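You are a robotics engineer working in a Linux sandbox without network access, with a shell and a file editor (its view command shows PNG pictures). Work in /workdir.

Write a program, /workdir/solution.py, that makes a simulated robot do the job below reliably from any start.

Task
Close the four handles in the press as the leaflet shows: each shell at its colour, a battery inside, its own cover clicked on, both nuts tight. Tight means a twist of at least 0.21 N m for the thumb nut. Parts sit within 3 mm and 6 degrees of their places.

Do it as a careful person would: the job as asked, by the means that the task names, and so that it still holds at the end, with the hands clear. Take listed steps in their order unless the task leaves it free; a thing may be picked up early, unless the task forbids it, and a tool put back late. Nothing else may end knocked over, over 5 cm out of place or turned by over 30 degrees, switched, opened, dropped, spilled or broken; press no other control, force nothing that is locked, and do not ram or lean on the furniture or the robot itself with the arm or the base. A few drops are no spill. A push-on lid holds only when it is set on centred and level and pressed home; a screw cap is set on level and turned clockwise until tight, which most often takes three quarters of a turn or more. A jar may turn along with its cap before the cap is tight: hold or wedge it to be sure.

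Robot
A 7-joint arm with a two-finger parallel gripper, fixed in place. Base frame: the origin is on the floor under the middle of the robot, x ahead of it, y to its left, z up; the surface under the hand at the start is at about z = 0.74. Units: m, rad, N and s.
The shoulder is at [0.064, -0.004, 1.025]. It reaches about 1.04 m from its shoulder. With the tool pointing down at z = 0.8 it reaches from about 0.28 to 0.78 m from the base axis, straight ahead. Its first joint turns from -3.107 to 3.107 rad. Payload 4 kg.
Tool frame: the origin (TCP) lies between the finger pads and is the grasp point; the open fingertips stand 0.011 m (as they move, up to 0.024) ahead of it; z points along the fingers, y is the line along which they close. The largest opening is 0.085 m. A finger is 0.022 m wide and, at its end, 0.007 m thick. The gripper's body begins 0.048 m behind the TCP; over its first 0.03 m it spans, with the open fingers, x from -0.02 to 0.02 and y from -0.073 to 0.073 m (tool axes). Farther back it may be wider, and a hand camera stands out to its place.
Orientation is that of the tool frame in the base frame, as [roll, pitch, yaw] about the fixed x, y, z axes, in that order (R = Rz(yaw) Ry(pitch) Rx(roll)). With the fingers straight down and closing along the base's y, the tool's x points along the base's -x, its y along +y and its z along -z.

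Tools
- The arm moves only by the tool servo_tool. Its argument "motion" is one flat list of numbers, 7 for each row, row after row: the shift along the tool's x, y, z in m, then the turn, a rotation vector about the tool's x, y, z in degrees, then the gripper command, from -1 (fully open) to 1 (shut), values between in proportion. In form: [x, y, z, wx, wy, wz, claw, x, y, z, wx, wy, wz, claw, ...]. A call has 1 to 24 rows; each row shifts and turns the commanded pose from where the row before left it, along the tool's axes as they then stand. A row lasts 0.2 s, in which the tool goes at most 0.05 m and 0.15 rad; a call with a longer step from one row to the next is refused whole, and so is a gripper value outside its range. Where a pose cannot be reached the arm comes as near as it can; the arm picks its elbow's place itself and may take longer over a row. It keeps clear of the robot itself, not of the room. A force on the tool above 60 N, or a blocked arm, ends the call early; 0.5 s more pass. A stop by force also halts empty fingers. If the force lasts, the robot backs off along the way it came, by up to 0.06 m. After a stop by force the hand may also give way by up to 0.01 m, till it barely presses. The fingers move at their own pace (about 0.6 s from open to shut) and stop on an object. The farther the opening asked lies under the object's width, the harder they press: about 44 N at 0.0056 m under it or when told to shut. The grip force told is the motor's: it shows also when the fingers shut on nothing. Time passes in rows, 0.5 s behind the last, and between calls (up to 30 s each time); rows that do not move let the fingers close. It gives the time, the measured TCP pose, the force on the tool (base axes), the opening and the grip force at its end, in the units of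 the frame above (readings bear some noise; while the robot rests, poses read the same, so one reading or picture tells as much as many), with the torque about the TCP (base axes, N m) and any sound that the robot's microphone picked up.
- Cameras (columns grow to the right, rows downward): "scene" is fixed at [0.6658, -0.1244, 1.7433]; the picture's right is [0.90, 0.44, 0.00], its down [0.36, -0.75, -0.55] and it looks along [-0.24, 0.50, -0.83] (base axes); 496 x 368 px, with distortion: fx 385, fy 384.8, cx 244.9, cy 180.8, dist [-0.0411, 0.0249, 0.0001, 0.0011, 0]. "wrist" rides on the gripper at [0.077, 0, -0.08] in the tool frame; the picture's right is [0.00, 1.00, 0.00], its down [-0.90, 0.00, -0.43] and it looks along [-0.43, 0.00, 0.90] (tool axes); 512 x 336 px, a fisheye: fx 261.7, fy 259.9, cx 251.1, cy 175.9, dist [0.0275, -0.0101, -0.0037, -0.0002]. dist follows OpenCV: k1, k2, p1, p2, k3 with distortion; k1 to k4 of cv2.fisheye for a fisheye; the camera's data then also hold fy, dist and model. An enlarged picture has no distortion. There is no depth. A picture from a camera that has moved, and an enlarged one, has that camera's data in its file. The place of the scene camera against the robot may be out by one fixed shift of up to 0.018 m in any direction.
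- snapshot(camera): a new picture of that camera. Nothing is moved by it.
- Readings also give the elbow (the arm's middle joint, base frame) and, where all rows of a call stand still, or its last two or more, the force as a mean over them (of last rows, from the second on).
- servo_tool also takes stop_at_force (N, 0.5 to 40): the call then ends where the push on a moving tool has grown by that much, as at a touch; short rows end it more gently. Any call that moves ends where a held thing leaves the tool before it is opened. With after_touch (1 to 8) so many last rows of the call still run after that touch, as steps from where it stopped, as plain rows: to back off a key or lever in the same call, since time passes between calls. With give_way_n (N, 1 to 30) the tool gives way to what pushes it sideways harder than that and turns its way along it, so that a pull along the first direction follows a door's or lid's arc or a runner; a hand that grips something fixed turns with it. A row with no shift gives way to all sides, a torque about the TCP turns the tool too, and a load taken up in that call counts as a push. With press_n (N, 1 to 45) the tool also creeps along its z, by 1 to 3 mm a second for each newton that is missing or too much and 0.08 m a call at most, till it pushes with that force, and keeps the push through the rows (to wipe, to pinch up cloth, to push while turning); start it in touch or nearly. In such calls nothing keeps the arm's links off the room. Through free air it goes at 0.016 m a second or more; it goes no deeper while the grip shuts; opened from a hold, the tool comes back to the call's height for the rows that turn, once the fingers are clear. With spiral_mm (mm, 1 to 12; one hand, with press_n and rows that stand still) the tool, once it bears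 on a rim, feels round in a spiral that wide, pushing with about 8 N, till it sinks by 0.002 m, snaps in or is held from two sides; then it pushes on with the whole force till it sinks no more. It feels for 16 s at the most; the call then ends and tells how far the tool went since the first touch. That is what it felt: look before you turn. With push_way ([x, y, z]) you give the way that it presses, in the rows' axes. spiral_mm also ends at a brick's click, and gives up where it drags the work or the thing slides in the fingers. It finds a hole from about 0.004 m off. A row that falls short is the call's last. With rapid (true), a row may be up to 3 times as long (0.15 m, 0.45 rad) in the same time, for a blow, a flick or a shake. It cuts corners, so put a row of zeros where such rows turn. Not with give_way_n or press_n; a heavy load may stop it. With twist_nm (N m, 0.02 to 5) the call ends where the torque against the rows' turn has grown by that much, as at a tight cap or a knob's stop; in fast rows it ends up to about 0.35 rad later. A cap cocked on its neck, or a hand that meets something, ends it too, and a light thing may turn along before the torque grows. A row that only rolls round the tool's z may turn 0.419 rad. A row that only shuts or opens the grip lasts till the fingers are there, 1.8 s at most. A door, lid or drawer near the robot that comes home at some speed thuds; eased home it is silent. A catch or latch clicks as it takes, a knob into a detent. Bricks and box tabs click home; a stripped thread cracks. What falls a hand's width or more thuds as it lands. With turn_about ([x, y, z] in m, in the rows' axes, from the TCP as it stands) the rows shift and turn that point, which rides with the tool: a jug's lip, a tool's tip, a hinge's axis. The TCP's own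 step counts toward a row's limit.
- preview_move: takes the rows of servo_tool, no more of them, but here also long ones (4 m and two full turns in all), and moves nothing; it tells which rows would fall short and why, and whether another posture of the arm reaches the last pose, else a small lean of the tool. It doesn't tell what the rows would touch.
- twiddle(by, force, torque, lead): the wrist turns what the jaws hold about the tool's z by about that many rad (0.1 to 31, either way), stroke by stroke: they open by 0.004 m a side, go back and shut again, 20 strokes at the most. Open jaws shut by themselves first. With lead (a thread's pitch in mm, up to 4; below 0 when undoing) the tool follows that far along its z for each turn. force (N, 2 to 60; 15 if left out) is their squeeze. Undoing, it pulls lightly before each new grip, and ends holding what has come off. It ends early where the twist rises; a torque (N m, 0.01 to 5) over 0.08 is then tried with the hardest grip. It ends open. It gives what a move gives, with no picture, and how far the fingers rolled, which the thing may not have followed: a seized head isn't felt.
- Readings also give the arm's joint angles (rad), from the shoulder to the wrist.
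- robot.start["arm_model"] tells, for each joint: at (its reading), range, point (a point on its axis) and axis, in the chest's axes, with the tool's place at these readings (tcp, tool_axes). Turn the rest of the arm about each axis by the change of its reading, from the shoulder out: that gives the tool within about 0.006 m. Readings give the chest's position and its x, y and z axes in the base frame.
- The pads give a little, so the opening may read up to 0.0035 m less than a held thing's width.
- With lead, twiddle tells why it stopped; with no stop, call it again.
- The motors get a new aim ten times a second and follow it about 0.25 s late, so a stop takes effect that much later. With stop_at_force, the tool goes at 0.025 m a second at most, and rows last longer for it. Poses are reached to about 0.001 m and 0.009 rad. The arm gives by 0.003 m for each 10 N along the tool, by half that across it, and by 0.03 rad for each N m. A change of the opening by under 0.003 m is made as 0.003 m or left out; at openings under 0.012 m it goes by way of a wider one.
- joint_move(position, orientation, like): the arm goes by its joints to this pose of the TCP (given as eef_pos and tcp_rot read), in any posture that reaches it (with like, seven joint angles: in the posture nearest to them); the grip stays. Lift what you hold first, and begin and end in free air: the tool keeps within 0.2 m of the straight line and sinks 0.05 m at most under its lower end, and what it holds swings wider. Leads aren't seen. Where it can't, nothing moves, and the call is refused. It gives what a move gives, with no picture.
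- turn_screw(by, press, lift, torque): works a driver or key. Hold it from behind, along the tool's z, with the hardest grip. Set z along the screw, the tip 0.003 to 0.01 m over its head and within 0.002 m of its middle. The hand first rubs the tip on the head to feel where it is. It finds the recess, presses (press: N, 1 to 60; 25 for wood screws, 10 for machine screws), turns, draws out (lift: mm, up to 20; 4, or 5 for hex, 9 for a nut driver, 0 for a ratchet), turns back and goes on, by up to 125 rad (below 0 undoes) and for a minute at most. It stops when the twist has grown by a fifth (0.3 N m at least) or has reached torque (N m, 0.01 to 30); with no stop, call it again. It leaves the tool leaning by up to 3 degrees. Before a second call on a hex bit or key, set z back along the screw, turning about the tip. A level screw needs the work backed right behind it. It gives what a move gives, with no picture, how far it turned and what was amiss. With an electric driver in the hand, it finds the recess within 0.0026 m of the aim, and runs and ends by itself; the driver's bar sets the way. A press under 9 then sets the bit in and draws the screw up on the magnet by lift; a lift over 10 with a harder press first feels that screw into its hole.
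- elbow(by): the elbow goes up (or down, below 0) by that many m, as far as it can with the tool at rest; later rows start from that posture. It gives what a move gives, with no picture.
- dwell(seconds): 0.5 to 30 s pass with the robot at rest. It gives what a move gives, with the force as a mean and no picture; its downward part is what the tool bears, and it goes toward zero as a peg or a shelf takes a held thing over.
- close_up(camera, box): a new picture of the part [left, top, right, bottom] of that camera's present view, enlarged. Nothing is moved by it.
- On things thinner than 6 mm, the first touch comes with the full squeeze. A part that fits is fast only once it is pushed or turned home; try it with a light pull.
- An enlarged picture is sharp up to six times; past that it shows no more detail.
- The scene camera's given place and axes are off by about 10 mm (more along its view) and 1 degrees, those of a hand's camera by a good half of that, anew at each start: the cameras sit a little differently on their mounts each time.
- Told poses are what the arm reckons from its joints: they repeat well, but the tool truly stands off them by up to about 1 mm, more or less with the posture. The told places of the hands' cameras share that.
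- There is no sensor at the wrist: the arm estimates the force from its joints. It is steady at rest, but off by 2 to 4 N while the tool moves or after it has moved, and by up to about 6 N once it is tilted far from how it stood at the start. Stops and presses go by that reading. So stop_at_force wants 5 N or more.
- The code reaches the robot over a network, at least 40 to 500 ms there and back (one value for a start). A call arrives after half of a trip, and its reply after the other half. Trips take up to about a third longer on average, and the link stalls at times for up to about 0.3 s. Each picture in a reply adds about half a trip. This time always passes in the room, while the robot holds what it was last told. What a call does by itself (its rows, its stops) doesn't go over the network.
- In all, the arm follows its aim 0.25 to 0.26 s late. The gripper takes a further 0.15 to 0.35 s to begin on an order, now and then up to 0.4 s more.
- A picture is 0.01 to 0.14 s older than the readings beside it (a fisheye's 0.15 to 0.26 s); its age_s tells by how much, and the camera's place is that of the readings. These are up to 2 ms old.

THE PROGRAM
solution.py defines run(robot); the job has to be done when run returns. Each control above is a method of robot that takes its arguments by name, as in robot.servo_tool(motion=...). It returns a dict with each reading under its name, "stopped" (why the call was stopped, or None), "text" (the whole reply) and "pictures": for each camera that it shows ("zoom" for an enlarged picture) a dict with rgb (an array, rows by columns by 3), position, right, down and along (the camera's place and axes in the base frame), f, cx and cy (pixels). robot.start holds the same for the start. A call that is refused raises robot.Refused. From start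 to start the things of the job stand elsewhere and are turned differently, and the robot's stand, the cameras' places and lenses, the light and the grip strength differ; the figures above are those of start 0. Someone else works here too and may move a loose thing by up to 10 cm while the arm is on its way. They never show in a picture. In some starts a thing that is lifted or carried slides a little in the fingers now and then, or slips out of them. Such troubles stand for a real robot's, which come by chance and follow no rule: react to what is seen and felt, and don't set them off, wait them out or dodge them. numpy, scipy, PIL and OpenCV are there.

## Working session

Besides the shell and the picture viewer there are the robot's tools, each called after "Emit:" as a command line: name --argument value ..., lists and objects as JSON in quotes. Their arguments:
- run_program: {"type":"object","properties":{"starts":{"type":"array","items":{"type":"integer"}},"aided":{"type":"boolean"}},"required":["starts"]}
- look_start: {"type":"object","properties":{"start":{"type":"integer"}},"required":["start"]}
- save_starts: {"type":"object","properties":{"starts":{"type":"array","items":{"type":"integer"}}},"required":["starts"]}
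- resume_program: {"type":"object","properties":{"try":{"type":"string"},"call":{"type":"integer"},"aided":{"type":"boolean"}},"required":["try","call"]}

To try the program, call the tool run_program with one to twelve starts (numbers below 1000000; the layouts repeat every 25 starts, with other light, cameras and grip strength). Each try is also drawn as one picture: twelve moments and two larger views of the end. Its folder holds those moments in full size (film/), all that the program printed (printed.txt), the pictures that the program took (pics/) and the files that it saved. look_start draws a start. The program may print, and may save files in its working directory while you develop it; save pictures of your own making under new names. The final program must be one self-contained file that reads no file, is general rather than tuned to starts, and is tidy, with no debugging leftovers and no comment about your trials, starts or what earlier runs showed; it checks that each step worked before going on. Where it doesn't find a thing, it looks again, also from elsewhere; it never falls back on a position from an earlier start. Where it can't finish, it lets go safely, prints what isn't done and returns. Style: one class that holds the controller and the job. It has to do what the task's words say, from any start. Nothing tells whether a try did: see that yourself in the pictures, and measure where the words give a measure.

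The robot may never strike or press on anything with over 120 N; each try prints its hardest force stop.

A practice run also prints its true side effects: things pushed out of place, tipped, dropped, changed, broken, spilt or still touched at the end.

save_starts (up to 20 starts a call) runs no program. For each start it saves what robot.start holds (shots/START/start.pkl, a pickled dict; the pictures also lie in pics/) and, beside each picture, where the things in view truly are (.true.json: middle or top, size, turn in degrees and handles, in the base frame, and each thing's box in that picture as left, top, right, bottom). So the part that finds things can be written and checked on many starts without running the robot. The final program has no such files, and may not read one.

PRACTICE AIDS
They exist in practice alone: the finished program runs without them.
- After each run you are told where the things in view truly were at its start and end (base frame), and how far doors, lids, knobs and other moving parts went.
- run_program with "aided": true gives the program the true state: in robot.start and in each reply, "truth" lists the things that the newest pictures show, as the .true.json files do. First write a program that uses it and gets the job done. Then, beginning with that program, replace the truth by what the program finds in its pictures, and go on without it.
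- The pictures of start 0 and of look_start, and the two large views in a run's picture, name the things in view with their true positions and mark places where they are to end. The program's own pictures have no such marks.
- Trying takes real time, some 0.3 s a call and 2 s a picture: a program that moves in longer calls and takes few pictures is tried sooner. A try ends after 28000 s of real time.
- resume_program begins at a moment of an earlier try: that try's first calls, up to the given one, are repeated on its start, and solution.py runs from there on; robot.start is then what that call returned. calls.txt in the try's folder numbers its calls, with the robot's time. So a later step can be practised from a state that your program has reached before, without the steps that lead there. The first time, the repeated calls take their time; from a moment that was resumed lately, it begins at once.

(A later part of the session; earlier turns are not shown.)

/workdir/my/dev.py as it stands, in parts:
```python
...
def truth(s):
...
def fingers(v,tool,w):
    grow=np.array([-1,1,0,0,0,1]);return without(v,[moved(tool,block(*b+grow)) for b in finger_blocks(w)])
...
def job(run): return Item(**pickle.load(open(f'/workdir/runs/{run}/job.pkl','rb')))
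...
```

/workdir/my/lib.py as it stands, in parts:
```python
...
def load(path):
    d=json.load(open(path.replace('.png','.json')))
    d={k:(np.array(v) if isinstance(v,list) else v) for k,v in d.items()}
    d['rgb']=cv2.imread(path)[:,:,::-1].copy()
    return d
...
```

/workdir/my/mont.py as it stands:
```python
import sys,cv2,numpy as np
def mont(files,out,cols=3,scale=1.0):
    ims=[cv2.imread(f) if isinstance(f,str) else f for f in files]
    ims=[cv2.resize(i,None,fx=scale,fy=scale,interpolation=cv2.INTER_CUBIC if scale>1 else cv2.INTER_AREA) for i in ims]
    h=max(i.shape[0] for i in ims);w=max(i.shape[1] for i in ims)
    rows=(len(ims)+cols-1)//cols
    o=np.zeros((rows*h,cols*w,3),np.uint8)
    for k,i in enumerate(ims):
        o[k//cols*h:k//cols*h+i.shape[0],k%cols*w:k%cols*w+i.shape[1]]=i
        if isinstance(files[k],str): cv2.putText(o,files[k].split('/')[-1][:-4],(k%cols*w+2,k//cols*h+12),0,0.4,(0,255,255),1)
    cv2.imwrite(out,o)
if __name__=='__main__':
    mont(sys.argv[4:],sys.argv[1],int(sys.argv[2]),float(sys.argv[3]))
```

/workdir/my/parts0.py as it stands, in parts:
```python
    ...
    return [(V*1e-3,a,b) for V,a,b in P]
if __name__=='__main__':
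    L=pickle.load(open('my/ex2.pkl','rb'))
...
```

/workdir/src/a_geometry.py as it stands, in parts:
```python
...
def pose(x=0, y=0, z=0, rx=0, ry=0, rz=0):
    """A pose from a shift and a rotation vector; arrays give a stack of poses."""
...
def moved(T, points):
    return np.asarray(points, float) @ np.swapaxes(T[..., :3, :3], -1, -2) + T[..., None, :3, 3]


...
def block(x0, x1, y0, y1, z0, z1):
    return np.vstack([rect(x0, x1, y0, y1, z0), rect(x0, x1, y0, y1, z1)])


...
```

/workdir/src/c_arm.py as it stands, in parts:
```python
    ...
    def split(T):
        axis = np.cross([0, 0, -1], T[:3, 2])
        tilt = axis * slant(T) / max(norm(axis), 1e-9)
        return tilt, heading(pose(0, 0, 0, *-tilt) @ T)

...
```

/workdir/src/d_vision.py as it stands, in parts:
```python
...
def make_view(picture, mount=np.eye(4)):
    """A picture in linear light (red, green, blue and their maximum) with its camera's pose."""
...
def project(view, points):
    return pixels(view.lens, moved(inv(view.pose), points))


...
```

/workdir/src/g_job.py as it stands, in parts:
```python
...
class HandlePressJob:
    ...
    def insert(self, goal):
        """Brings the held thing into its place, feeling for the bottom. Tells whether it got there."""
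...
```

```bash
cd /workdir; grep -h CASE runs/017*/log.txt | head -2 | cut -c1-300; cat > my/cases.py <<'E'
from dev import *
def cases(kind=None):
    o=[]
    for f in sorted(glob.glob('/workdir/runs/*/case_*.pkl')):
        c=Item(**pickle.load(open(f,'rb')));c.name=f.split('/')[-2].split('start')[1]+'_'+f[-5]
        if kind and c.kind!=kind: continue
        c.job=Item(**c.job);c.views=[fingers(make_view(v.lens,c.job.mount),v.tool,85) for v in c.views];o.append(c)
    return o
def crop(v,P,size=200):
    uv=project(v,P);c=(uv.min(0)+uv.max(0))/2;h=np.ptp(uv,axis=0).max()/2
    M=np.array([[size/2/h,0,size/2-c[0]*size/2/h],[0,size/2/h,size/2-c[1]*size/2/h]])
    return cv2.warpAffine(np.ascontiguousarray(v.lens['rgb'][:,:,::-1]),M,(size,size),flags=cv2.INTER_CUBIC),M
def label_(im,s): cv2.putText(im,s,(2,12),0,0.42,(0,255,255),1);return im
if __name__=='__main__':
    ims=[]
    for c in cases():
        if c.kind not in sys.argv[1:]: continue
        t=c.truth;r={'nut':35,'battery':45,'bar':120}.get(c.kind,65)
        at=pose(*np.array(t['centre'])*1e3) if t else c.at
        ims.append(label_(crop(c.views[2],moved(at,block(-r,r,-r,r,0,0))*1.0,200)[0],f"{c.name} {c.colour[:3]} {t and t['tilt']}"))
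    mont(ims,'/tmp/m.png',7)
E
python3 my/cases.py shell battery cover bar nut
```

```text
 262  663.5 CASE 0 bar red {'name': 'clamp bar', 'centre': [0.486, 0.395, 0.798], 'size': [0.348, 0.022, 0.017], 'yaw': -45.0, 'tilt': 0, 'foot_top_z': [0.79, 0.807]}
 280  710.2 CASE 1 nut black {'name': 'thumb nut', 'centre': [0.115, 0.684, 0.832], 'size': [0.032, 0.032, 0.017], 'yaw': 166.0, 'tilt': 76, 'foot_top_z': [0.808, 0.856]}
```

View /tmp/m.png

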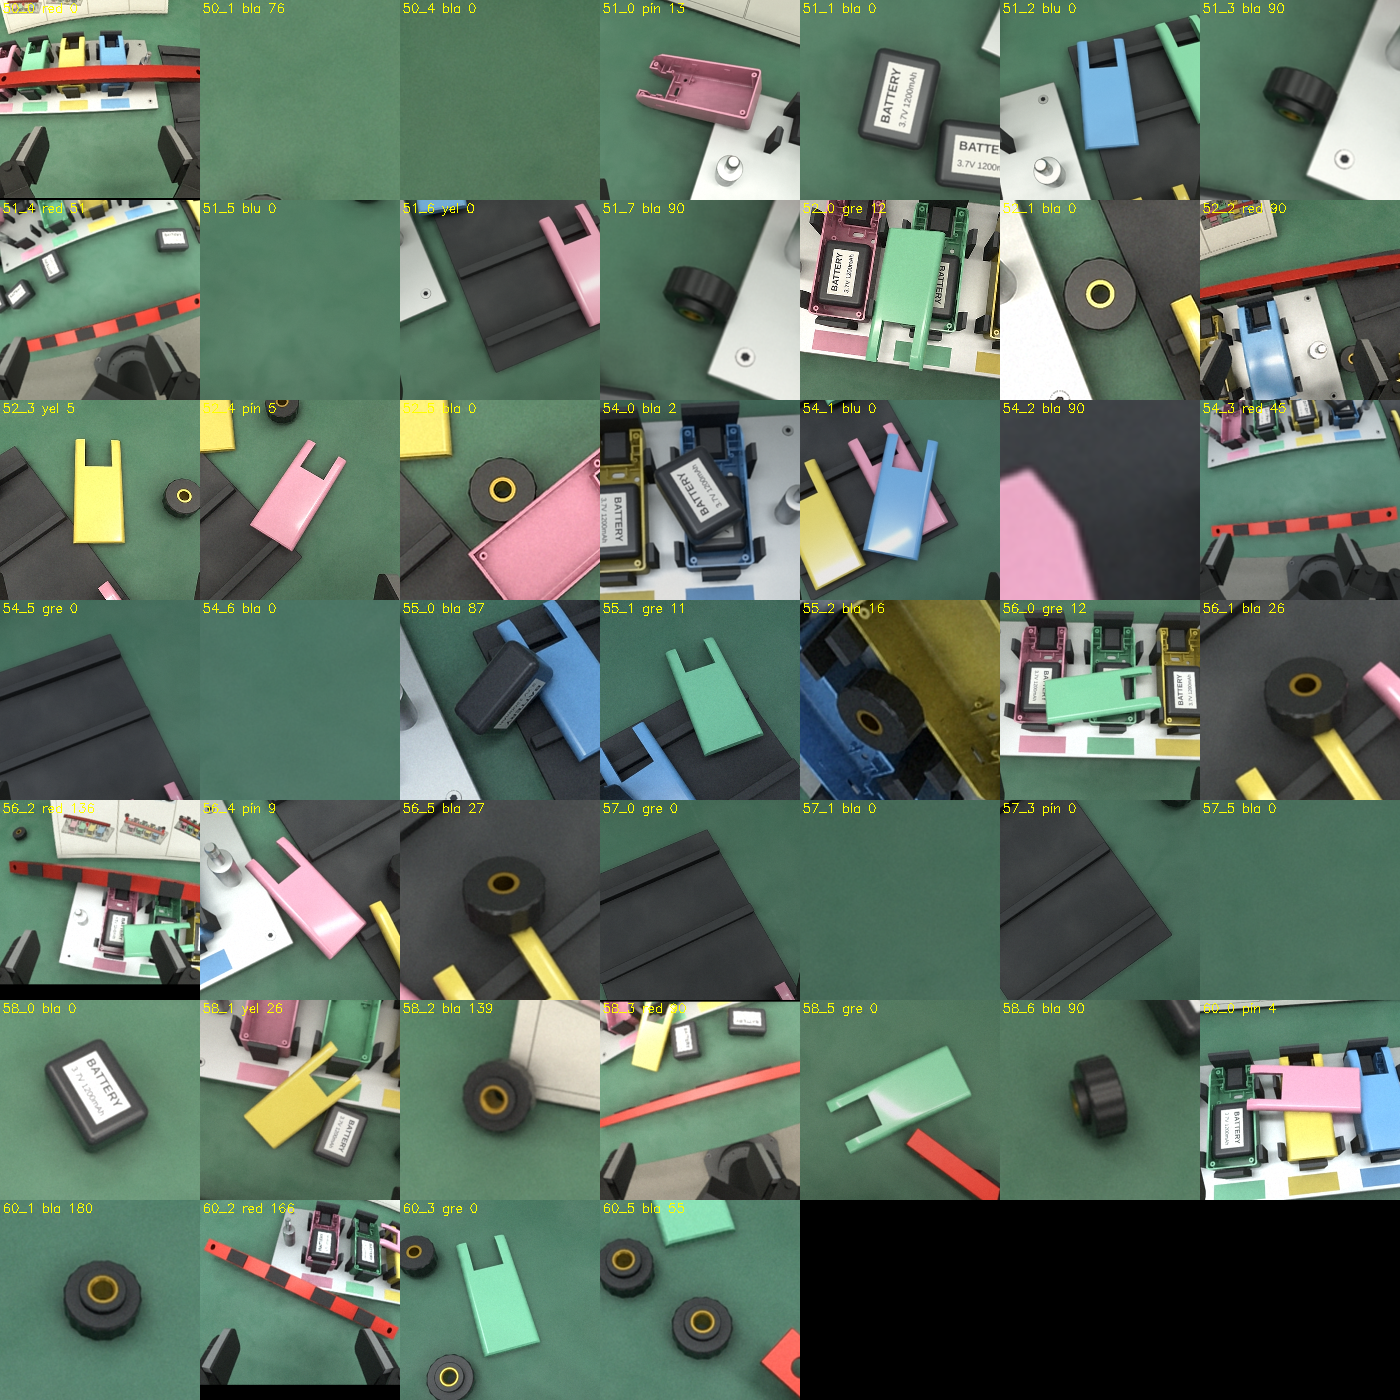

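```bash
cd /workdir; python3 - <<'E'
import sys; sys.path.insert(0,'my')
from cases import *
C={c.name:c for c in cases()};ims=[]
def at(n,k,r,d=(0,0,0)):
    c=C[n];A=pose(*np.array(c.truth['centre'])*1e3,rz=c.truth['yaw'])@pose(*d)
    ims.append(label_(crop(c.views[k],moved(A,block(-r,r,-r,r,0,0)),330)[0],f'{n} v{k}'))
at('52_5',1,55,(0,-20,0));at('52_5',3,55,(0,-20,0));at('58_6',1,22);at('58_6',0,22)
at('60_2',1,60,(-110,0,0));at('58_3',1,60,(60,0,0));at('58_3',2,60,(60,0,0));at('58_3',3,60,(60,0,0))
at('56_1',0,60);at('56_1',1,60);at('55_0',0,60);at('55_0',1,60)
mont(ims,'/tmp/m.png',4)
E
```

```text
(no output)
```

View /tmp/m.png

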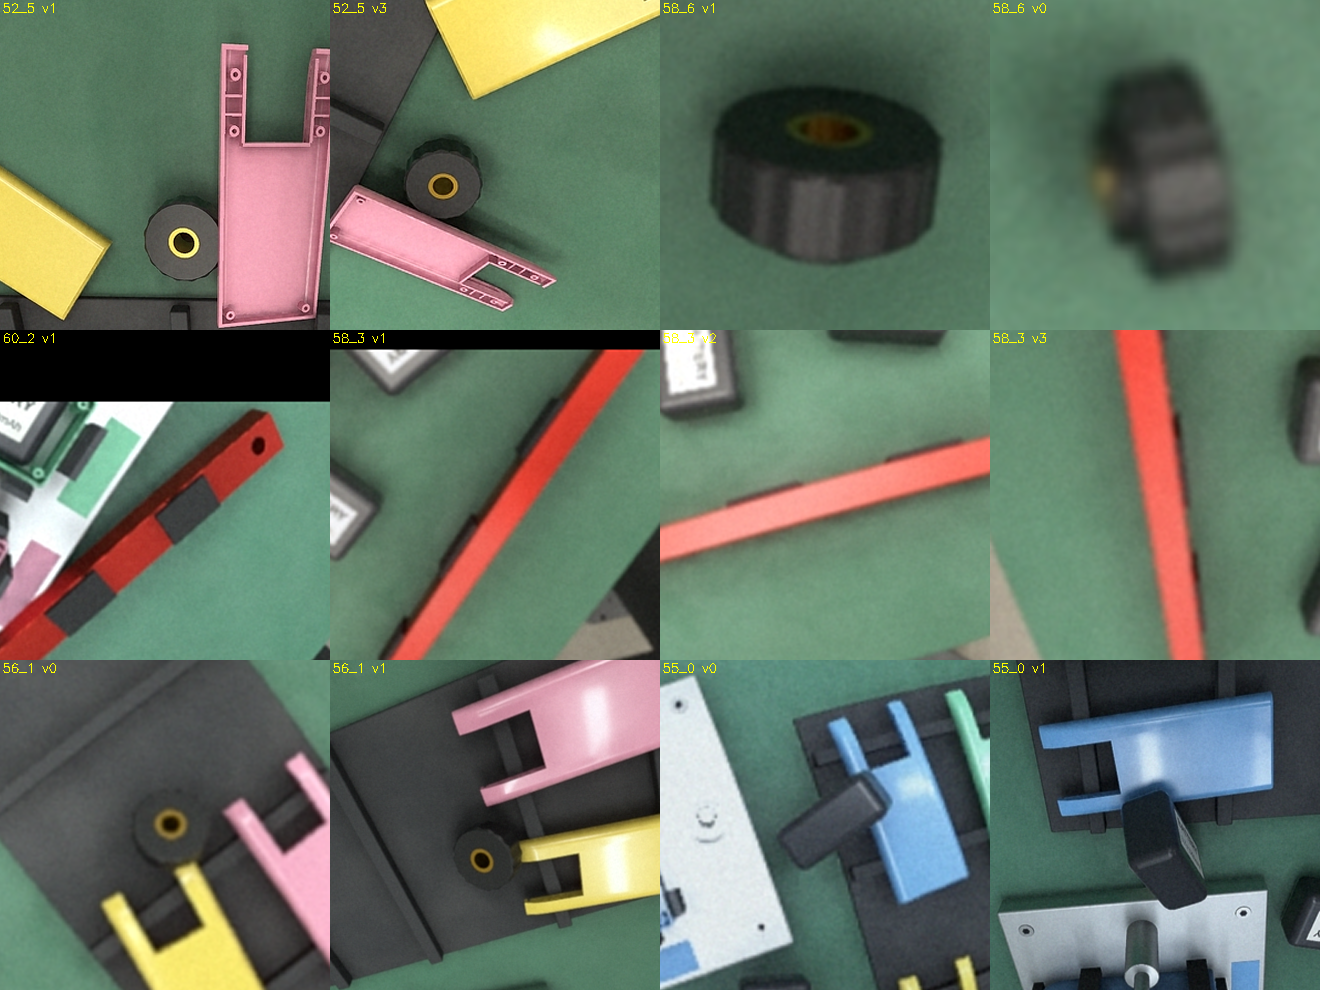

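```bash
cd /workdir && wc -l src/*.py && cat src/a_geometry.py src/b_models.py
```

```text
   87 src/a_geometry.py
  108 src/b_models.py
  110 src/c_arm.py
  242 src/d_vision.py
  124 src/e_finding.py
   71 src/f_grasps.py
  617 src/g_job.py
 1359 total
"""Closes four handles in the press: shells, batteries, covers, clamp bar and thumb nuts.

Lengths are in mm and angles in degrees, except joint angles. A pose is a 4 x 4 matrix.
A thing's frame lies in the middle of its underside, with x along it (toward the fork).
The press's frame lies in the middle of the plate's top, with x away from the colour labels.
"""
from functools import cache
from itertools import product, takewhile
from types import SimpleNamespace as Item

import cv2
import numpy as np
from numpy.linalg import inv, norm
from scipy.optimize import least_squares, linear_sum_assignment
from scipy.spatial.transform import Rotation


# ---------------------------------------------------------------- poses

def pose(x=0, y=0, z=0, rx=0, ry=0, rz=0):
    """A pose from a shift and a rotation vector; arrays give a stack of poses."""
    v = np.stack(np.broadcast_arrays(x, y, z, rx, ry, rz), -1).astype(float)
    T = np.tile(np.eye(4), v.shape[:-1] + (1, 1))
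    T[..., :3, :3] = Rotation.from_rotvec(v[..., 3:], degrees=True).as_matrix()
    T[..., :3, 3] = v[..., :3]
    return T


def vector(T):
    """The shift and the rotation vector of a pose."""
    return np.r_[T[:3, 3], Rotation.from_matrix(T[:3, :3]).as_rotvec(degrees=True)]


def moved(T, points):
    return np.asarray(points, float) @ np.swapaxes(T[..., :3, :3], -1, -2) + T[..., None, :3, 3]


def raised(T, height):
    return pose(z=height) @ T


def wrap(angle):
    return (angle + 180) % 360 - 180


def heading(T):
    return np.degrees(np.arctan2(T[1, 0], T[0, 0]))


def slant(T):
    """The angle between a pose's z axis and the vertical."""
    return np.degrees(np.arccos(min(abs(T[2, 2]), 1)))


def apart(A, B):
    """The level distance between two poses."""
    return norm(A[:2, 3] - B[:2, 3])


def rect(x0, x1, y0, y1, z):
    return np.array([[x0, y0, z], [x1, y0, z], [x1, y1, z], [x0, y1, z]], float)


def block(x0, x1, y0, y1, z0, z1):
    return np.vstack([rect(x0, x1, y0, y1, z0), rect(x0, x1, y0, y1, z1)])


def disc(x, y, z, radius):
    a = np.arange(20) * np.pi / 10
    return np.c_[x + radius * np.cos(a), y + radius * np.sin(a), np.full(len(a), z)]


def cylinder(x, y, z0, z1, radius):
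    return np.vstack([disc(x, y, z0, radius), disc(x, y, z1, radius)])


def is_solid(points):
    return len(points) > 4 and np.ptp(points[:, 2]) > 0


def lattice(x0, x1, y0, y1, z0, z1, step):
    """Points on the faces of a block."""
    axes = [np.linspace(a, b, int(np.ceil(abs(b - a) / step)) + 1) for a, b in ((x0, x1), (y0, y1), (z0, z1))]
    P = np.stack(np.meshgrid(*axes), -1).reshape(-1, 3)
    return P[((P == [x0, y0, z0]) | (P == [x1, y1, z1])).any(1)]


# ---------------------------------------------------------------- the things of the job
# A shape is a list of convex parts, each with the contrast that its outline shows.

BRIGHT, DARK, ANY, UNSEEN = 1, -1, 0, None
SIDES = (-1, 1)
TABLE_Z = 740
PLATE_HEIGHT = 13.6
NEST_Y = (-105, -35, 35, 105)
STUDS = ((-4, -158), (-4, 158))
STUD_HEIGHT = 60
PLATE = rect(-75, 75, -179, 179, 0)
LEAFLET = np.array([[0, -210, 0], [0, 210, 0], [193, 210, 265], [193, -210, 265]], float)


def label(y):
    return rect(-72.1, -55, y - 24, y + 24, 0)


def press_shape():
    shape = [(PLATE, BRIGHT)]
    shape += [(disc(62.1 * a, 166.3 * b, 0, 2), DARK) for a, b in product(SIDES, SIDES)]
    guide = ((0, 0), (6, 0), (6, 36), (3, 36), (0, 31.2))
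    for y in NEST_Y:
        shape.append((label(y), ANY))
        for x, s in product((-34, 30), SIDES):
            shape.append((np.array([[x + 6 * e, y + s * (22.6 + d), z] for e in SIDES for d, z in guide]), DARK))
        for x, s, half in ((-45.1, -1, 12), (61.05, 1, 20)):
            shape.append((np.array([[x + s * d, y + half * e, z] for e in SIDES for d, z in guide]), DARK))
        shape.append((np.vstack([block(38.45, 61, y - 10.5, y + 10.5, 0, 8), rect(41.5, 61, y - 7.5, y + 7.5, 12)]), DARK))
    for x, y in STUDS:
        shape += [(cylinder(x, y, 0, 36, 9), UNSEEN), (cylinder(x, y, 36, STUD_HEIGHT, 4), UNSEEN)]
    return shape


def shell_shape():
    parts = [rect(-52.5, -51.4, -19, 19, 27), rect(27.3, 28.55, -10.5, 10.5, 7.5), disc(12.2, 15.45, 16.5, 2)]
    for s in SIDES:
        parts += [rect(-49, 37, 20.4 * s, 21.9 * s, 27), disc(-47.7, 16.7 * s, 26, 2), disc(45.8, 16.4 * s, 17.5, 2.25),
                  rect(50.05, 51.6, 13 * s, 17 * s, 16.4), rect(44.5, 50, 11.8 * s, 12.95 * s, 16.4)]
    return [(part, BRIGHT) for part in parts]


def cover_shape():
    flank = ((22, 0), (22, 1.5), (20.7, 4.7), (17.6, 6))
    parts = [[[x, s * y, z] for s in SIDES for y, z in flank for x in (-51 + z / 15, 20.2)]]
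    for s in SIDES:
        parts.append([[x, s * y, z] for y, z in flank + ((12.95, 6), (12.95, 0)) for x in (15, 45.6)]
                     + [[51.6, s * y, z] for y in (12.95, 22) for z in (0, 1.9)])
    return [(np.array(part, float), ANY) for part in parts]


def battery_shape():
    return [(rect(-18, 18, -10, 10, 24), BRIGHT)]


def bar_shape():
    return [(rect(-174, 174, -11, 11, 17), BRIGHT)] + [(disc(158 * s, 0, 17, 5.1), DARK) for s in SIDES]


def nut_shape():
    return [(disc(0, 0, 17, 6.1), BRIGHT), (cylinder(0, 0, 3.5, 17, 16), DARK)]


PRESS = press_shape()

# size: length, width, height. turn: the turn after which it looks the same. stands: the heights over the table
# at which it is looked for. score, share: how well its outline must match.
KINDS = {
    'shell': Item(shape=shell_shape(), size=(105, 44, 27), turn=360, count=4, stands=(0,), score=0.2, share=0.72),
    'battery': Item(shape=battery_shape(), size=(53, 38, 24), turn=180, count=4, stands=(0,), score=0.6, share=0.93),
    'cover': Item(shape=cover_shape(), size=(103, 44, 6), turn=360, count=4, stands=(13, 0), score=0.65, share=0.6),
    'bar': Item(shape=bar_shape(), size=(348, 22, 17), turn=180, count=1, stands=(0,), score=0.25, share=0.75),
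    'nut': Item(shape=nut_shape(), size=(32, 32, 17), turn=0, count=2, stands=(0,), score=0.3, share=0.8),
}
CLOSE_SHAPES = {'bar': [(rect(-174, 174, -11, 11, 17), ANY)],
                'nut': [(disc(0, 0, 17, 6.1), BRIGHT), (disc(0, 0, 17, 4.35), DARK)]}
HUES = {'blue': 208, 'yellow': 50, 'green': 146, 'pink': 338}
SHELL_IN_NEST, BATTERY_IN_SHELL, COVER_ON_SHELL = pose(8.7), pose(-17.6, 0, 1.6), pose(-2.6, 0, 27.2)
BAR_ON_STUDS = pose(-4, 0, 34, rz=90)
NUT_ON_TIP, NUT_ON_BAR = 58.7, 50.4
NUT_TORQUE = 0.32


def close_shape(kind):
    return CLOSE_SHAPES.get(kind, KINDS[kind].shape)


def body(kind, T=np.eye(4), margin=0):
    """The corners of a convex body that holds a thing."""
    length, width, height = KINDS[kind].size
    x, y = length / 2 + margin, width / 2 + margin
    return moved(T, cylinder(0, 0, 0, height, x) if kind == 'nut' else block(-x, x, -y, y, 0, height))


def press_bodies(T):
    return [moved(T, points) for points, _ in PRESS if is_solid(points) or points is PLATE]


def leaflet_bodies(T):
    """The leaning leaflet as a flight of steps."""
    return [moved(T, rect(193 * k / 60, 230, -210, 210, 265 * (k + 1) / 60)) for k in range(60)]


def rest_bodies(cover):
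    """The part of the cover rest that lies under one cover: the board and two rails."""
    return [moved(cover, rect(x0, x1, -38, 38, z)) for x0, x1, z in ((-72, 72, -9), (-34, -26, 0), (29, 37, 0))]
```

```bash
cd /workdir && cat src/c_arm.py src/d_vision.py
```

```text
# ---------------------------------------------------------------- the arm and its hand

DOWN = pose(rx=180)
CAMERA_PLACE = np.array([77, 0, -80])
FULLY_OPEN = 85
ROW_SHIFT, CARRY_SHIFT, ROW_TURN = 46, 22, 8
GRID_CORNER, GRID_SIZE = np.array([-550, -800]), (1200, 1600)


def fingertip(opening):
    """How far the fingertips stand ahead of the TCP."""
    return 24 - 57.15 * (0.996 - np.sqrt(1 - (opening / 114.3 - 0.09) ** 2))


def finger_blocks(opening):
    y, z = opening / 2, fingertip(opening)
    links = ((11, 0, 7, 0, 8), (11, 0, 11, 8, 36), (19, -1, 13, 35, 70), (13, 13, 32, 42, 70))
    return [(-x, x, s * (y + y0), s * (y + y1), z - z1, z - z0) for s in SIDES for x, y0, y1, z0, z1 in links]


@cache
def hand_points(opening, step):
    """Points on the fingers, the gripper's body, the cameras and the wrist, in the tool's frame."""
    bulk = ((-20, 20, -73, 73, -78, -48), (-46, 46, -46, 46, -260, -78), (46, 104, -24, 24, -125, -66),
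            (-72, -46, -26, 26, -135, -88), (46, 85, -52, 52, -215, -140))
    return np.vstack([lattice(*b, step) for b in finger_blocks(opening)] + [lattice(*b, 16) for b in bulk])


def arm_measures(start):
    model = start['arm_model']
    joints = 1000 * np.array([*model['point'], model['tcp']])
    shoulder = 1000 * np.array(start['chest position']) + [joints[0, 0], joints[0, 1], joints[1, 2]]
    return Item(shoulder=shoulder, lengths=norm(np.diff(joints[1::2], axis=0), axis=1))


def joint_angles(arm, T):
    """The joint angles that put the tool at T with the elbow up."""
    upper, fore, hand = arm.lengths
    wrist = T[..., :3, 3] - hand * T[..., :3, 2] - arm.shoulder
    reach = norm(wrist, axis=-1)
    turn = np.arctan2(wrist[..., 1], wrist[..., 0])
    bend = np.arccos(np.clip((reach ** 2 - upper ** 2 - fore ** 2) / (2 * upper * fore), -1, 1))
    lean = np.arccos(wrist[..., 2] / reach) - np.arctan2(fore * np.sin(bend), upper + fore * np.cos(bend))
    M = pose(ry=-np.degrees(lean + bend)) @ pose(rz=-np.degrees(turn)) @ T @ pose(rz=180)
    sign = np.where(M[..., 0, 2] < 0, -1, 1)
    return np.stack([turn, lean, 0 * turn, bend, -np.arctan2(sign * M[..., 1, 2], sign * M[..., 0, 2]),
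                     sign * np.arccos(np.clip(M[..., 2, 2], -1, 1)),
                     -np.arctan2(sign * M[..., 2, 1], -sign * M[..., 2, 0])], -1)


def reachable(arm, T, slack=0):
    q = abs(joint_angles(arm, T))
    return ((q[..., 3] > 0.35 - slack) & (q[..., 3] < 2.47 + slack / 4) & (q[..., 4] < 1.2 + 2 * slack)
            & (q[..., 5] < 1.9 + slack / 2) & (q[..., 6] < 2.75 + slack))


def bearing(arm, T):
    return np.degrees(np.arctan2(T[1, 3] - arm.shoulder[1], T[0, 3] - arm.shoulder[0]))


def route(arm, A, B, lift=0, pull=0):
    """The way of the tool from A to B, bowed upward and toward the robot, as a function of 0 to 1.

    The tool turns the way round that the last joint allows."""
    def split(T):
        axis = np.cross([0, 0, -1], T[:3, 2])
        tilt = axis * slant(T) / max(norm(axis), 1e-9)
        return tilt, heading(pose(0, 0, 0, *-tilt) @ T)

    (tilt_a, yaw_a), (tilt_b, yaw_b) = split(A), split(B)
    turn = wrap(yaw_b - yaw_a)
    if abs(turn) > 20:
        turn = wrap(yaw_b - bearing(arm, B)) - wrap(yaw_a - bearing(arm, A)) + wrap(bearing(arm, B) - bearing(arm, A))
    inward = (arm.shoulder - (A[:3, 3] + B[:3, 3]) / 2) * [1, 1, 0]
    bow = pull * inward / norm(inward) + [0, 0, lift]

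    def at(s):
        place = A[:3, 3] + np.outer(s, B[:3, 3] - A[:3, 3]) + np.outer(1 - (2 * s - 1) ** 6, bow)
        return pose(*place.T, *(tilt_a + np.outer(s, tilt_b - tilt_a)).T) @ pose(rz=yaw_a + s * turn) @ DOWN
    return at


def waypoints(way, shift=ROW_SHIFT, turn=ROW_TURN):
    """Poses along a way, one for each row, with a soft start and a soft end."""
    s = np.linspace(0, 1, 200)
    T = way(s)
    steps = inv(T[:-1]) @ T[1:]
    turns = np.degrees(Rotation.from_matrix(steps[:, :3, :3]).magnitude())
    effort = np.r_[0, np.cumsum(np.maximum(norm(steps[:, :3, 3], axis=1) / shift, turns / turn) + 1e-9)]
    rows = np.arange(np.ceil(effort[-1] + 1.6))
    done = np.cumsum(np.minimum(np.minimum(rows, rows[::-1]) * 0.4 + 0.4, 1))
    return way(np.interp(done / done[-1] * effort[-1], effort, s))


def height_map(frame, bodies, margin):
    """The heights of convex bodies, widened by a margin, on a grid of 1 mm in the press's frame."""
    heights = np.full(GRID_SIZE, -PLATE_HEIGHT, np.float32)
    for points in sorted((moved(inv(frame), points) for points in bodies), key=lambda points: points[:, 2].max()):
        hull = cv2.convexHull(np.int32(np.rint(16 * (points[:, :2] - GRID_CORNER)[:, ::-1])))
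        cv2.fillConvexPoly(heights, hull, float(points[:, 2].max()), shift=4)
    return Item(frame=frame, heights=cv2.dilate(heights, cv2.getStructuringElement(cv2.MORPH_ELLIPSE, (2 * margin + 1,) * 2)))


def headroom(ground, T, points):
    """How far the points of a body at pose T stay above a height map."""
    P = moved(inv(ground.frame) @ T, points)
    cell = np.clip(np.rint(P[..., :2] - GRID_CORNER).astype(int), 0, np.subtract(GRID_SIZE, 1))
    return (P[..., 2] - ground.heights[cell[..., 0], cell[..., 1]]).min(-1)


# ---------------------------------------------------------------- pictures

def make_view(picture, mount=np.eye(4)):
    """A picture in linear light (red, green, blue and their maximum) with its camera's pose."""
    told = pose(*1000 * np.asarray(picture['position']))
    told[:3, :3] = Rotation.from_matrix(np.c_[picture['right'], picture['down'], picture['along']]).as_matrix()
    light = (picture['rgb'].astype(np.float32) / 255) ** 2.2
    hidden = np.pad(np.zeros(np.subtract(light.shape[:2], 8), np.uint8), 4, constant_values=1)
    if picture.get('model') == 'fisheye':
        rows, columns = np.indices(hidden.shape)
        hidden[np.hypot(columns - picture['cx'], rows - picture['cy']) > 1.03 * picture['f']] = 1
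    return Item(lens=picture, told=told, pose=told @ mount, light=np.dstack([light, light.max(2)]), hidden=hidden)


def remounted(view, mount):
    return Item(**{**vars(view), 'pose': view.told @ mount})


def pixels(lens, local):
    """Where points, given in a camera's frame, lie in its picture."""
    x, y, z = np.moveaxis(local, -1, 0)
    if lens.get('model') == 'fisheye':
        radius = np.hypot(x, y) + 1e-9
        angle = np.minimum(np.arctan2(radius, z), 1.5)
        scale = angle * np.polyval([*lens['dist'][::-1], 1], angle ** 2) / radius
        x, y = x * scale, y * scale
    else:
        z = np.maximum(z, np.hypot(x, y) / 5 + 1e-9)
        x, y = x / z, y / z
        if lens.get('model'):
            k1, k2, p1, p2, k3 = lens['dist']
            r2 = x * x + y * y
            gain = np.polyval([k3, k2, k1, 1], r2)
            x, y = x * gain + 2 * p1 * x * y + p2 * (r2 + 2 * x * x), y * gain + p1 * (r2 + 2 * y * y) + 2 * p2 * x * y
    return np.stack([lens['f'] * x + lens['cx'], lens.get('fy', lens['f']) * y + lens['cy']], -1) - 0.5


def project(view, points):
    return pixels(view.lens, moved(inv(view.pose), points))


def sample(image, uv, how=cv2.INTER_LINEAR):
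    """An image's values at a grid of pixel positions."""
    return cv2.remap(image, uv.astype(np.float32), None, how, borderMode=cv2.BORDER_REPLICATE)


def covered(mask, uv):
    return sample(mask, uv[None], cv2.INTER_NEAREST)[0] > 0


def pixel_size(view, T):
    return norm(T[:3, 3] - view.pose[:3, 3]) / view.lens['f']


def outline(view, points, T, step):
    """A closed chain of points round the outline of a convex part at pose T, in the part's frame."""
    if is_solid(points):
        local = moved(inv(view.pose) @ T, points)
        flat = local[:, :2] / np.maximum(local[:, 2:], 1)
        points = points[cv2.convexHull(flat.astype(np.float32), returnPoints=False)[:, 0]]
    ends = np.roll(points, -1, 0)
    counts = np.maximum(norm(ends - points, axis=1) / step, 1).astype(int)
    side = np.repeat(np.arange(len(points)), counts)
    along = (np.arange(len(side)) - (np.cumsum(counts) - counts)[side]) / counts[side]
    return points[side] + (ends - points)[side] * along[:, None]


def fill(mask, uv):
    cv2.fillPoly(mask, [np.rint(16 * uv).astype(np.int32)], 1, shift=4)


def without(view, bodies):
    """The same view with all that lies in line with these convex bodies left out."""
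    hidden = view.hidden.copy()
    for points in bodies:
        fill(hidden, project(view, outline(view, points, np.eye(4), 8)))
    return Item(**{**vars(view), 'hidden': hidden})


def share_in_view(view, points):
    return 1 - covered(view.hidden, project(view, points)).mean()


def colour_at(view, points):
    """The middle colour, in linear light, of those of the points that show."""
    uv = project(view, points)
    shown = ~covered(view.hidden, uv)
    return np.median(sample(view.light, uv[None])[0, shown if shown.any() else slice(None), :3], 0)


def tint(colour):
    """Hue, saturation and value."""
    return cv2.cvtColor(np.float32([[colour]]) ** (1 / 2.2), cv2.COLOR_RGB2HSV)[0, 0]


# ---------------------------------------------------------------- fitting shapes to pictures

def edge_points(view, shape, T, spacing=4):
    """Points on a shape's outlines that should show, with their normals in the picture."""
    solids, rows = view.hidden.copy(), []
    top = max(points[:, 2].max() for points, _ in shape)
    for points, contrast in shape:
        chain = outline(view, points, T, spacing * pixel_size(view, T))
        uv = project(view, moved(T, chain))
        if is_solid(points):
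            fill(solids, uv)
        if contrast is not UNSEEN:
            along = np.roll(uv, -1, 0) - uv
            turn = np.sign(np.sum(uv[:, 0] * along[:, 1] - uv[:, 1] * along[:, 0]))
            normal = turn * along[:, ::-1] * [1, -1] / (norm(along, axis=1)[:, None] + 1e-9)
            marks = np.tile([contrast, is_solid(points), points[:, 2].min() == top], (len(uv), 1))
            rows.append(np.c_[(chain + np.roll(chain, -1, 0)) / 2, uv + along / 2, normal, marks])
    rows = np.vstack(rows)
    uv, normal, solid, on_top = rows[:, 3:5], rows[:, 5:7], rows[:, 8] > 0, rows[:, 9] > 0
    inner, outer = uv - 2 * normal, uv + 2.5 * normal
    unseen = (covered(view.hidden, inner) | covered(view.hidden, outer)
              | ~on_top & (covered(solids, outer) | ~solid & covered(solids, inner)))
    rows = rows[~unseen]
    return Item(points=rows[:, :3], normal=rows[:, 5:7], contrast=rows[:, 7], shown=1 - unseen.mean())


def edge_strength(rise, contrast):
    """How well outward changes of colour agree with the contrast that is expected."""
    return np.where(contrast == ANY, norm(rise[..., :3], axis=-1) / 1.5, -contrast * rise[..., 3])


def nearest_edges(view, edges, T, reach):
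    """Where the best edge lies on each point's normal, within reach pixels, and whether there is one."""
    uv, normal = project(view, moved(T, edges.points)), edges.normal
    offsets = np.arange(-reach - 2.5, reach + 2.6, 0.25)
    line = uv[:, None] + normal[:, None] * offsets[:, None]
    profile = sum(sample(view.light, line + side * normal[:, None, ::-1] * [1, -1], cv2.INTER_CUBIC) for side in (-1, 0, 1))
    profile = cv2.GaussianBlur(profile / 3, (17, 1), 2.8)
    strength = edge_strength(2 * (profile[:, 2:] - profile[:, :-2]), edges.contrast[:, None])[:, 8:-8]
    offsets, level = offsets[10:-10], profile[:, 10:-10, 3]
    before, middle, after = strength[:, :-2], strength[:, 1:-1], strength[:, 2:]
    peaks = (middle > before) & (middle >= after) & (middle > 0.025 * (level + 0.03))
    best = np.arange(len(uv)), (peaks * middle / (level + 0.03) / (1 + (offsets / reach) ** 2)).argmax(1)
    shift = 0.125 * (before - after)[best] / np.minimum((before - 2 * middle + after)[best], -1e-9)
    return uv + normal * (offsets[best[1]] + shift)[:, None], peaks[best]


def rough_fit(views, shape, T, spread, blurs=(3, 2, 1.2), tries=1500, pivot=np.eye(4)):
    """Tries poses round T, in ever smaller spreads, for the one whose outlines lie best on edges.

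    The spread is given for shifts along and turns about the axes of the pivot, a frame on the shape."""
    random, best = np.random.default_rng(0), np.zeros(6)

    def at(v):
        return T @ pivot @ pose(*v) @ inv(pivot)

    for stage, blur in enumerate(blurs):
        steps = best + random.uniform(-1, 1, (tries, 6)) * spread / 3 ** stage
        steps[0], score = best, 0
        for view in views:
            edges = edge_points(view, shape, at(best), 8)
            if len(edges.points):
                soft = np.log(cv2.GaussianBlur(view.light, (0, 0), blur) + 0.02)
                uv = project(view, moved(at(steps.T), edges.points))
                rise = sample(soft, uv + blur * edges.normal) - sample(soft, uv - blur * edges.normal)
                score = score + np.tanh(edge_strength(rise, edges.contrast) / 0.25).sum(1)
        best = steps[np.argmax(score)]
    return at(best)


def fine_fit(views, shape, T, spread, reaches=(4, 2.5, 2), pivot=np.eye(4), mount_spread=np.zeros(6)):
    """Least-squares fit of a shape's pose, and of the camera's mount if that has a spread.

    Gives the pose, the mount's correction, the share of outline points that lie on an edge
    and the share that could be seen."""
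    scale = np.r_[spread, mount_spread].astype(float)
    free, v, share, shown = np.flatnonzero(scale), np.zeros(12), 0, 0

    def at(v):
        return T @ pivot @ pose(*v[:6]) @ inv(pivot)

    def misfit(v, matches):
        T_now, mount = at(v), pose(*v[6:])
        return np.concatenate([np.sum((pixels(view.lens, moved(inv(view.pose @ mount) @ T_now, points)) - uv) * normal, 1)
                               for view, points, uv, normal in matches])

    for reach in reaches:
        matches, expected, shown = [], 0, 0
        for view in views:
            turned = Item(**{**vars(view), 'pose': view.pose @ pose(*v[6:])})
            edges = edge_points(turned, shape, at(v))
            if len(edges.points):
                uv, found = nearest_edges(turned, edges, at(v), reach)
                matches.append((view, edges.points[found], uv[found], edges.normal[found]))
                expected, shown = expected + len(found), max(shown, edges.shown)
        if sum(len(match[1]) for match in matches) < 8:
            share = 0
            break
        errors = misfit(v, matches)
        slopes = np.array([(misfit(v + 0.01 * np.eye(12)[i], matches) - errors) / 0.01 for i in free]).T
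        change, prior = np.zeros(len(free)), 1 / scale[free] ** 2
        for width in np.geomspace(reach / 2, reach / 5, 6):
            weighted = slopes.T / (1 + ((errors + slopes @ change) / width) ** 2)
            change = -np.linalg.solve(weighted @ slopes + np.diag(prior), weighted @ errors + prior * v[free])
        v[free] += change
        share = np.sum(abs(errors + slopes @ change) < 0.6 * reach) / expected
    return Item(pose=at(v), mount=pose(*v[6:]), share=share, shown=shown)


def proposals(view, shape, turn, window, half, step, count):
    """The poses, level with a square window, at which a shape seen from above lies best on edges.

    The flux of the picture's unit gradients through an outline is the sum of their divergence
    inside it, so one correlation scores all places for one turn."""
    top = max(points[:, 2].max() for points, _ in shape)
    radius = int(max(norm(points[:, :2], axis=1).max() for points, _ in shape) / step) + 3
    axis = np.arange(-half, half + step, step)
    x, y = np.meshgrid(axis, axis)
    uv = project(view, moved(window, np.c_[x.ravel(), y.ravel(), np.full(x.size, top)])).reshape(x.shape + (2,))
    blur = max(0.4 * step / pixel_size(view, window), 0.3)
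    image = np.log(cv2.GaussianBlur(sample(cv2.GaussianBlur(view.light[..., 3], (0, 0), blur), uv), (0, 0), 0.6) + 0.02)
    gy, gx = np.gradient(image)
    gain = (sample(view.hidden, uv, cv2.INTER_NEAREST) == 0) / np.sqrt(gx ** 2 + gy ** 2 + 0.06 ** 2)
    flux = np.float32(-np.gradient(gx * gain, axis=1) - np.gradient(gy * gain, axis=0))

    size, centre = 8 * (2 * radius + 1), 8 * radius + 3.5
    layers = np.zeros((2, size, size), np.uint8)
    for points, contrast in shape:
        fill(layers[int(contrast == DARK)], cv2.convexHull(np.float32(points[:, :2] * 8 / step + centre))[:, 0])
    drawing = np.float32(layers[0]) - layers[1]
    length = np.hypot(*np.gradient(cv2.GaussianBlur(drawing, (0, 0), 1))).sum() / 8
    angles = np.linspace(0, turn, max(int(turn * radius / 100), 1), endpoint=False)
    score, angle_at = np.full(flux.shape, -1, np.float32), np.zeros(flux.shape)
    for angle in angles:
        turned = cv2.warpAffine(drawing, cv2.getRotationMatrix2D((centre, centre), -angle, 1), (size, size))
        kernel = cv2.resize(turned, (size // 8, size // 8), interpolation=cv2.INTER_AREA) / length
        now = cv2.filter2D(flux, -1, kernel, borderType=cv2.BORDER_CONSTANT)
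        angle_at[now > score] = angle
        score = np.maximum(score, now)
    found = []
    for _ in range(count):
        at = np.unravel_index(score.argmax(), score.shape)
        found.append((score[at], window @ pose(x[at], y[at], rz=angle_at[at])))
        score[np.hypot(x - x[at], y - y[at]) < 20] = -1
    return found
```

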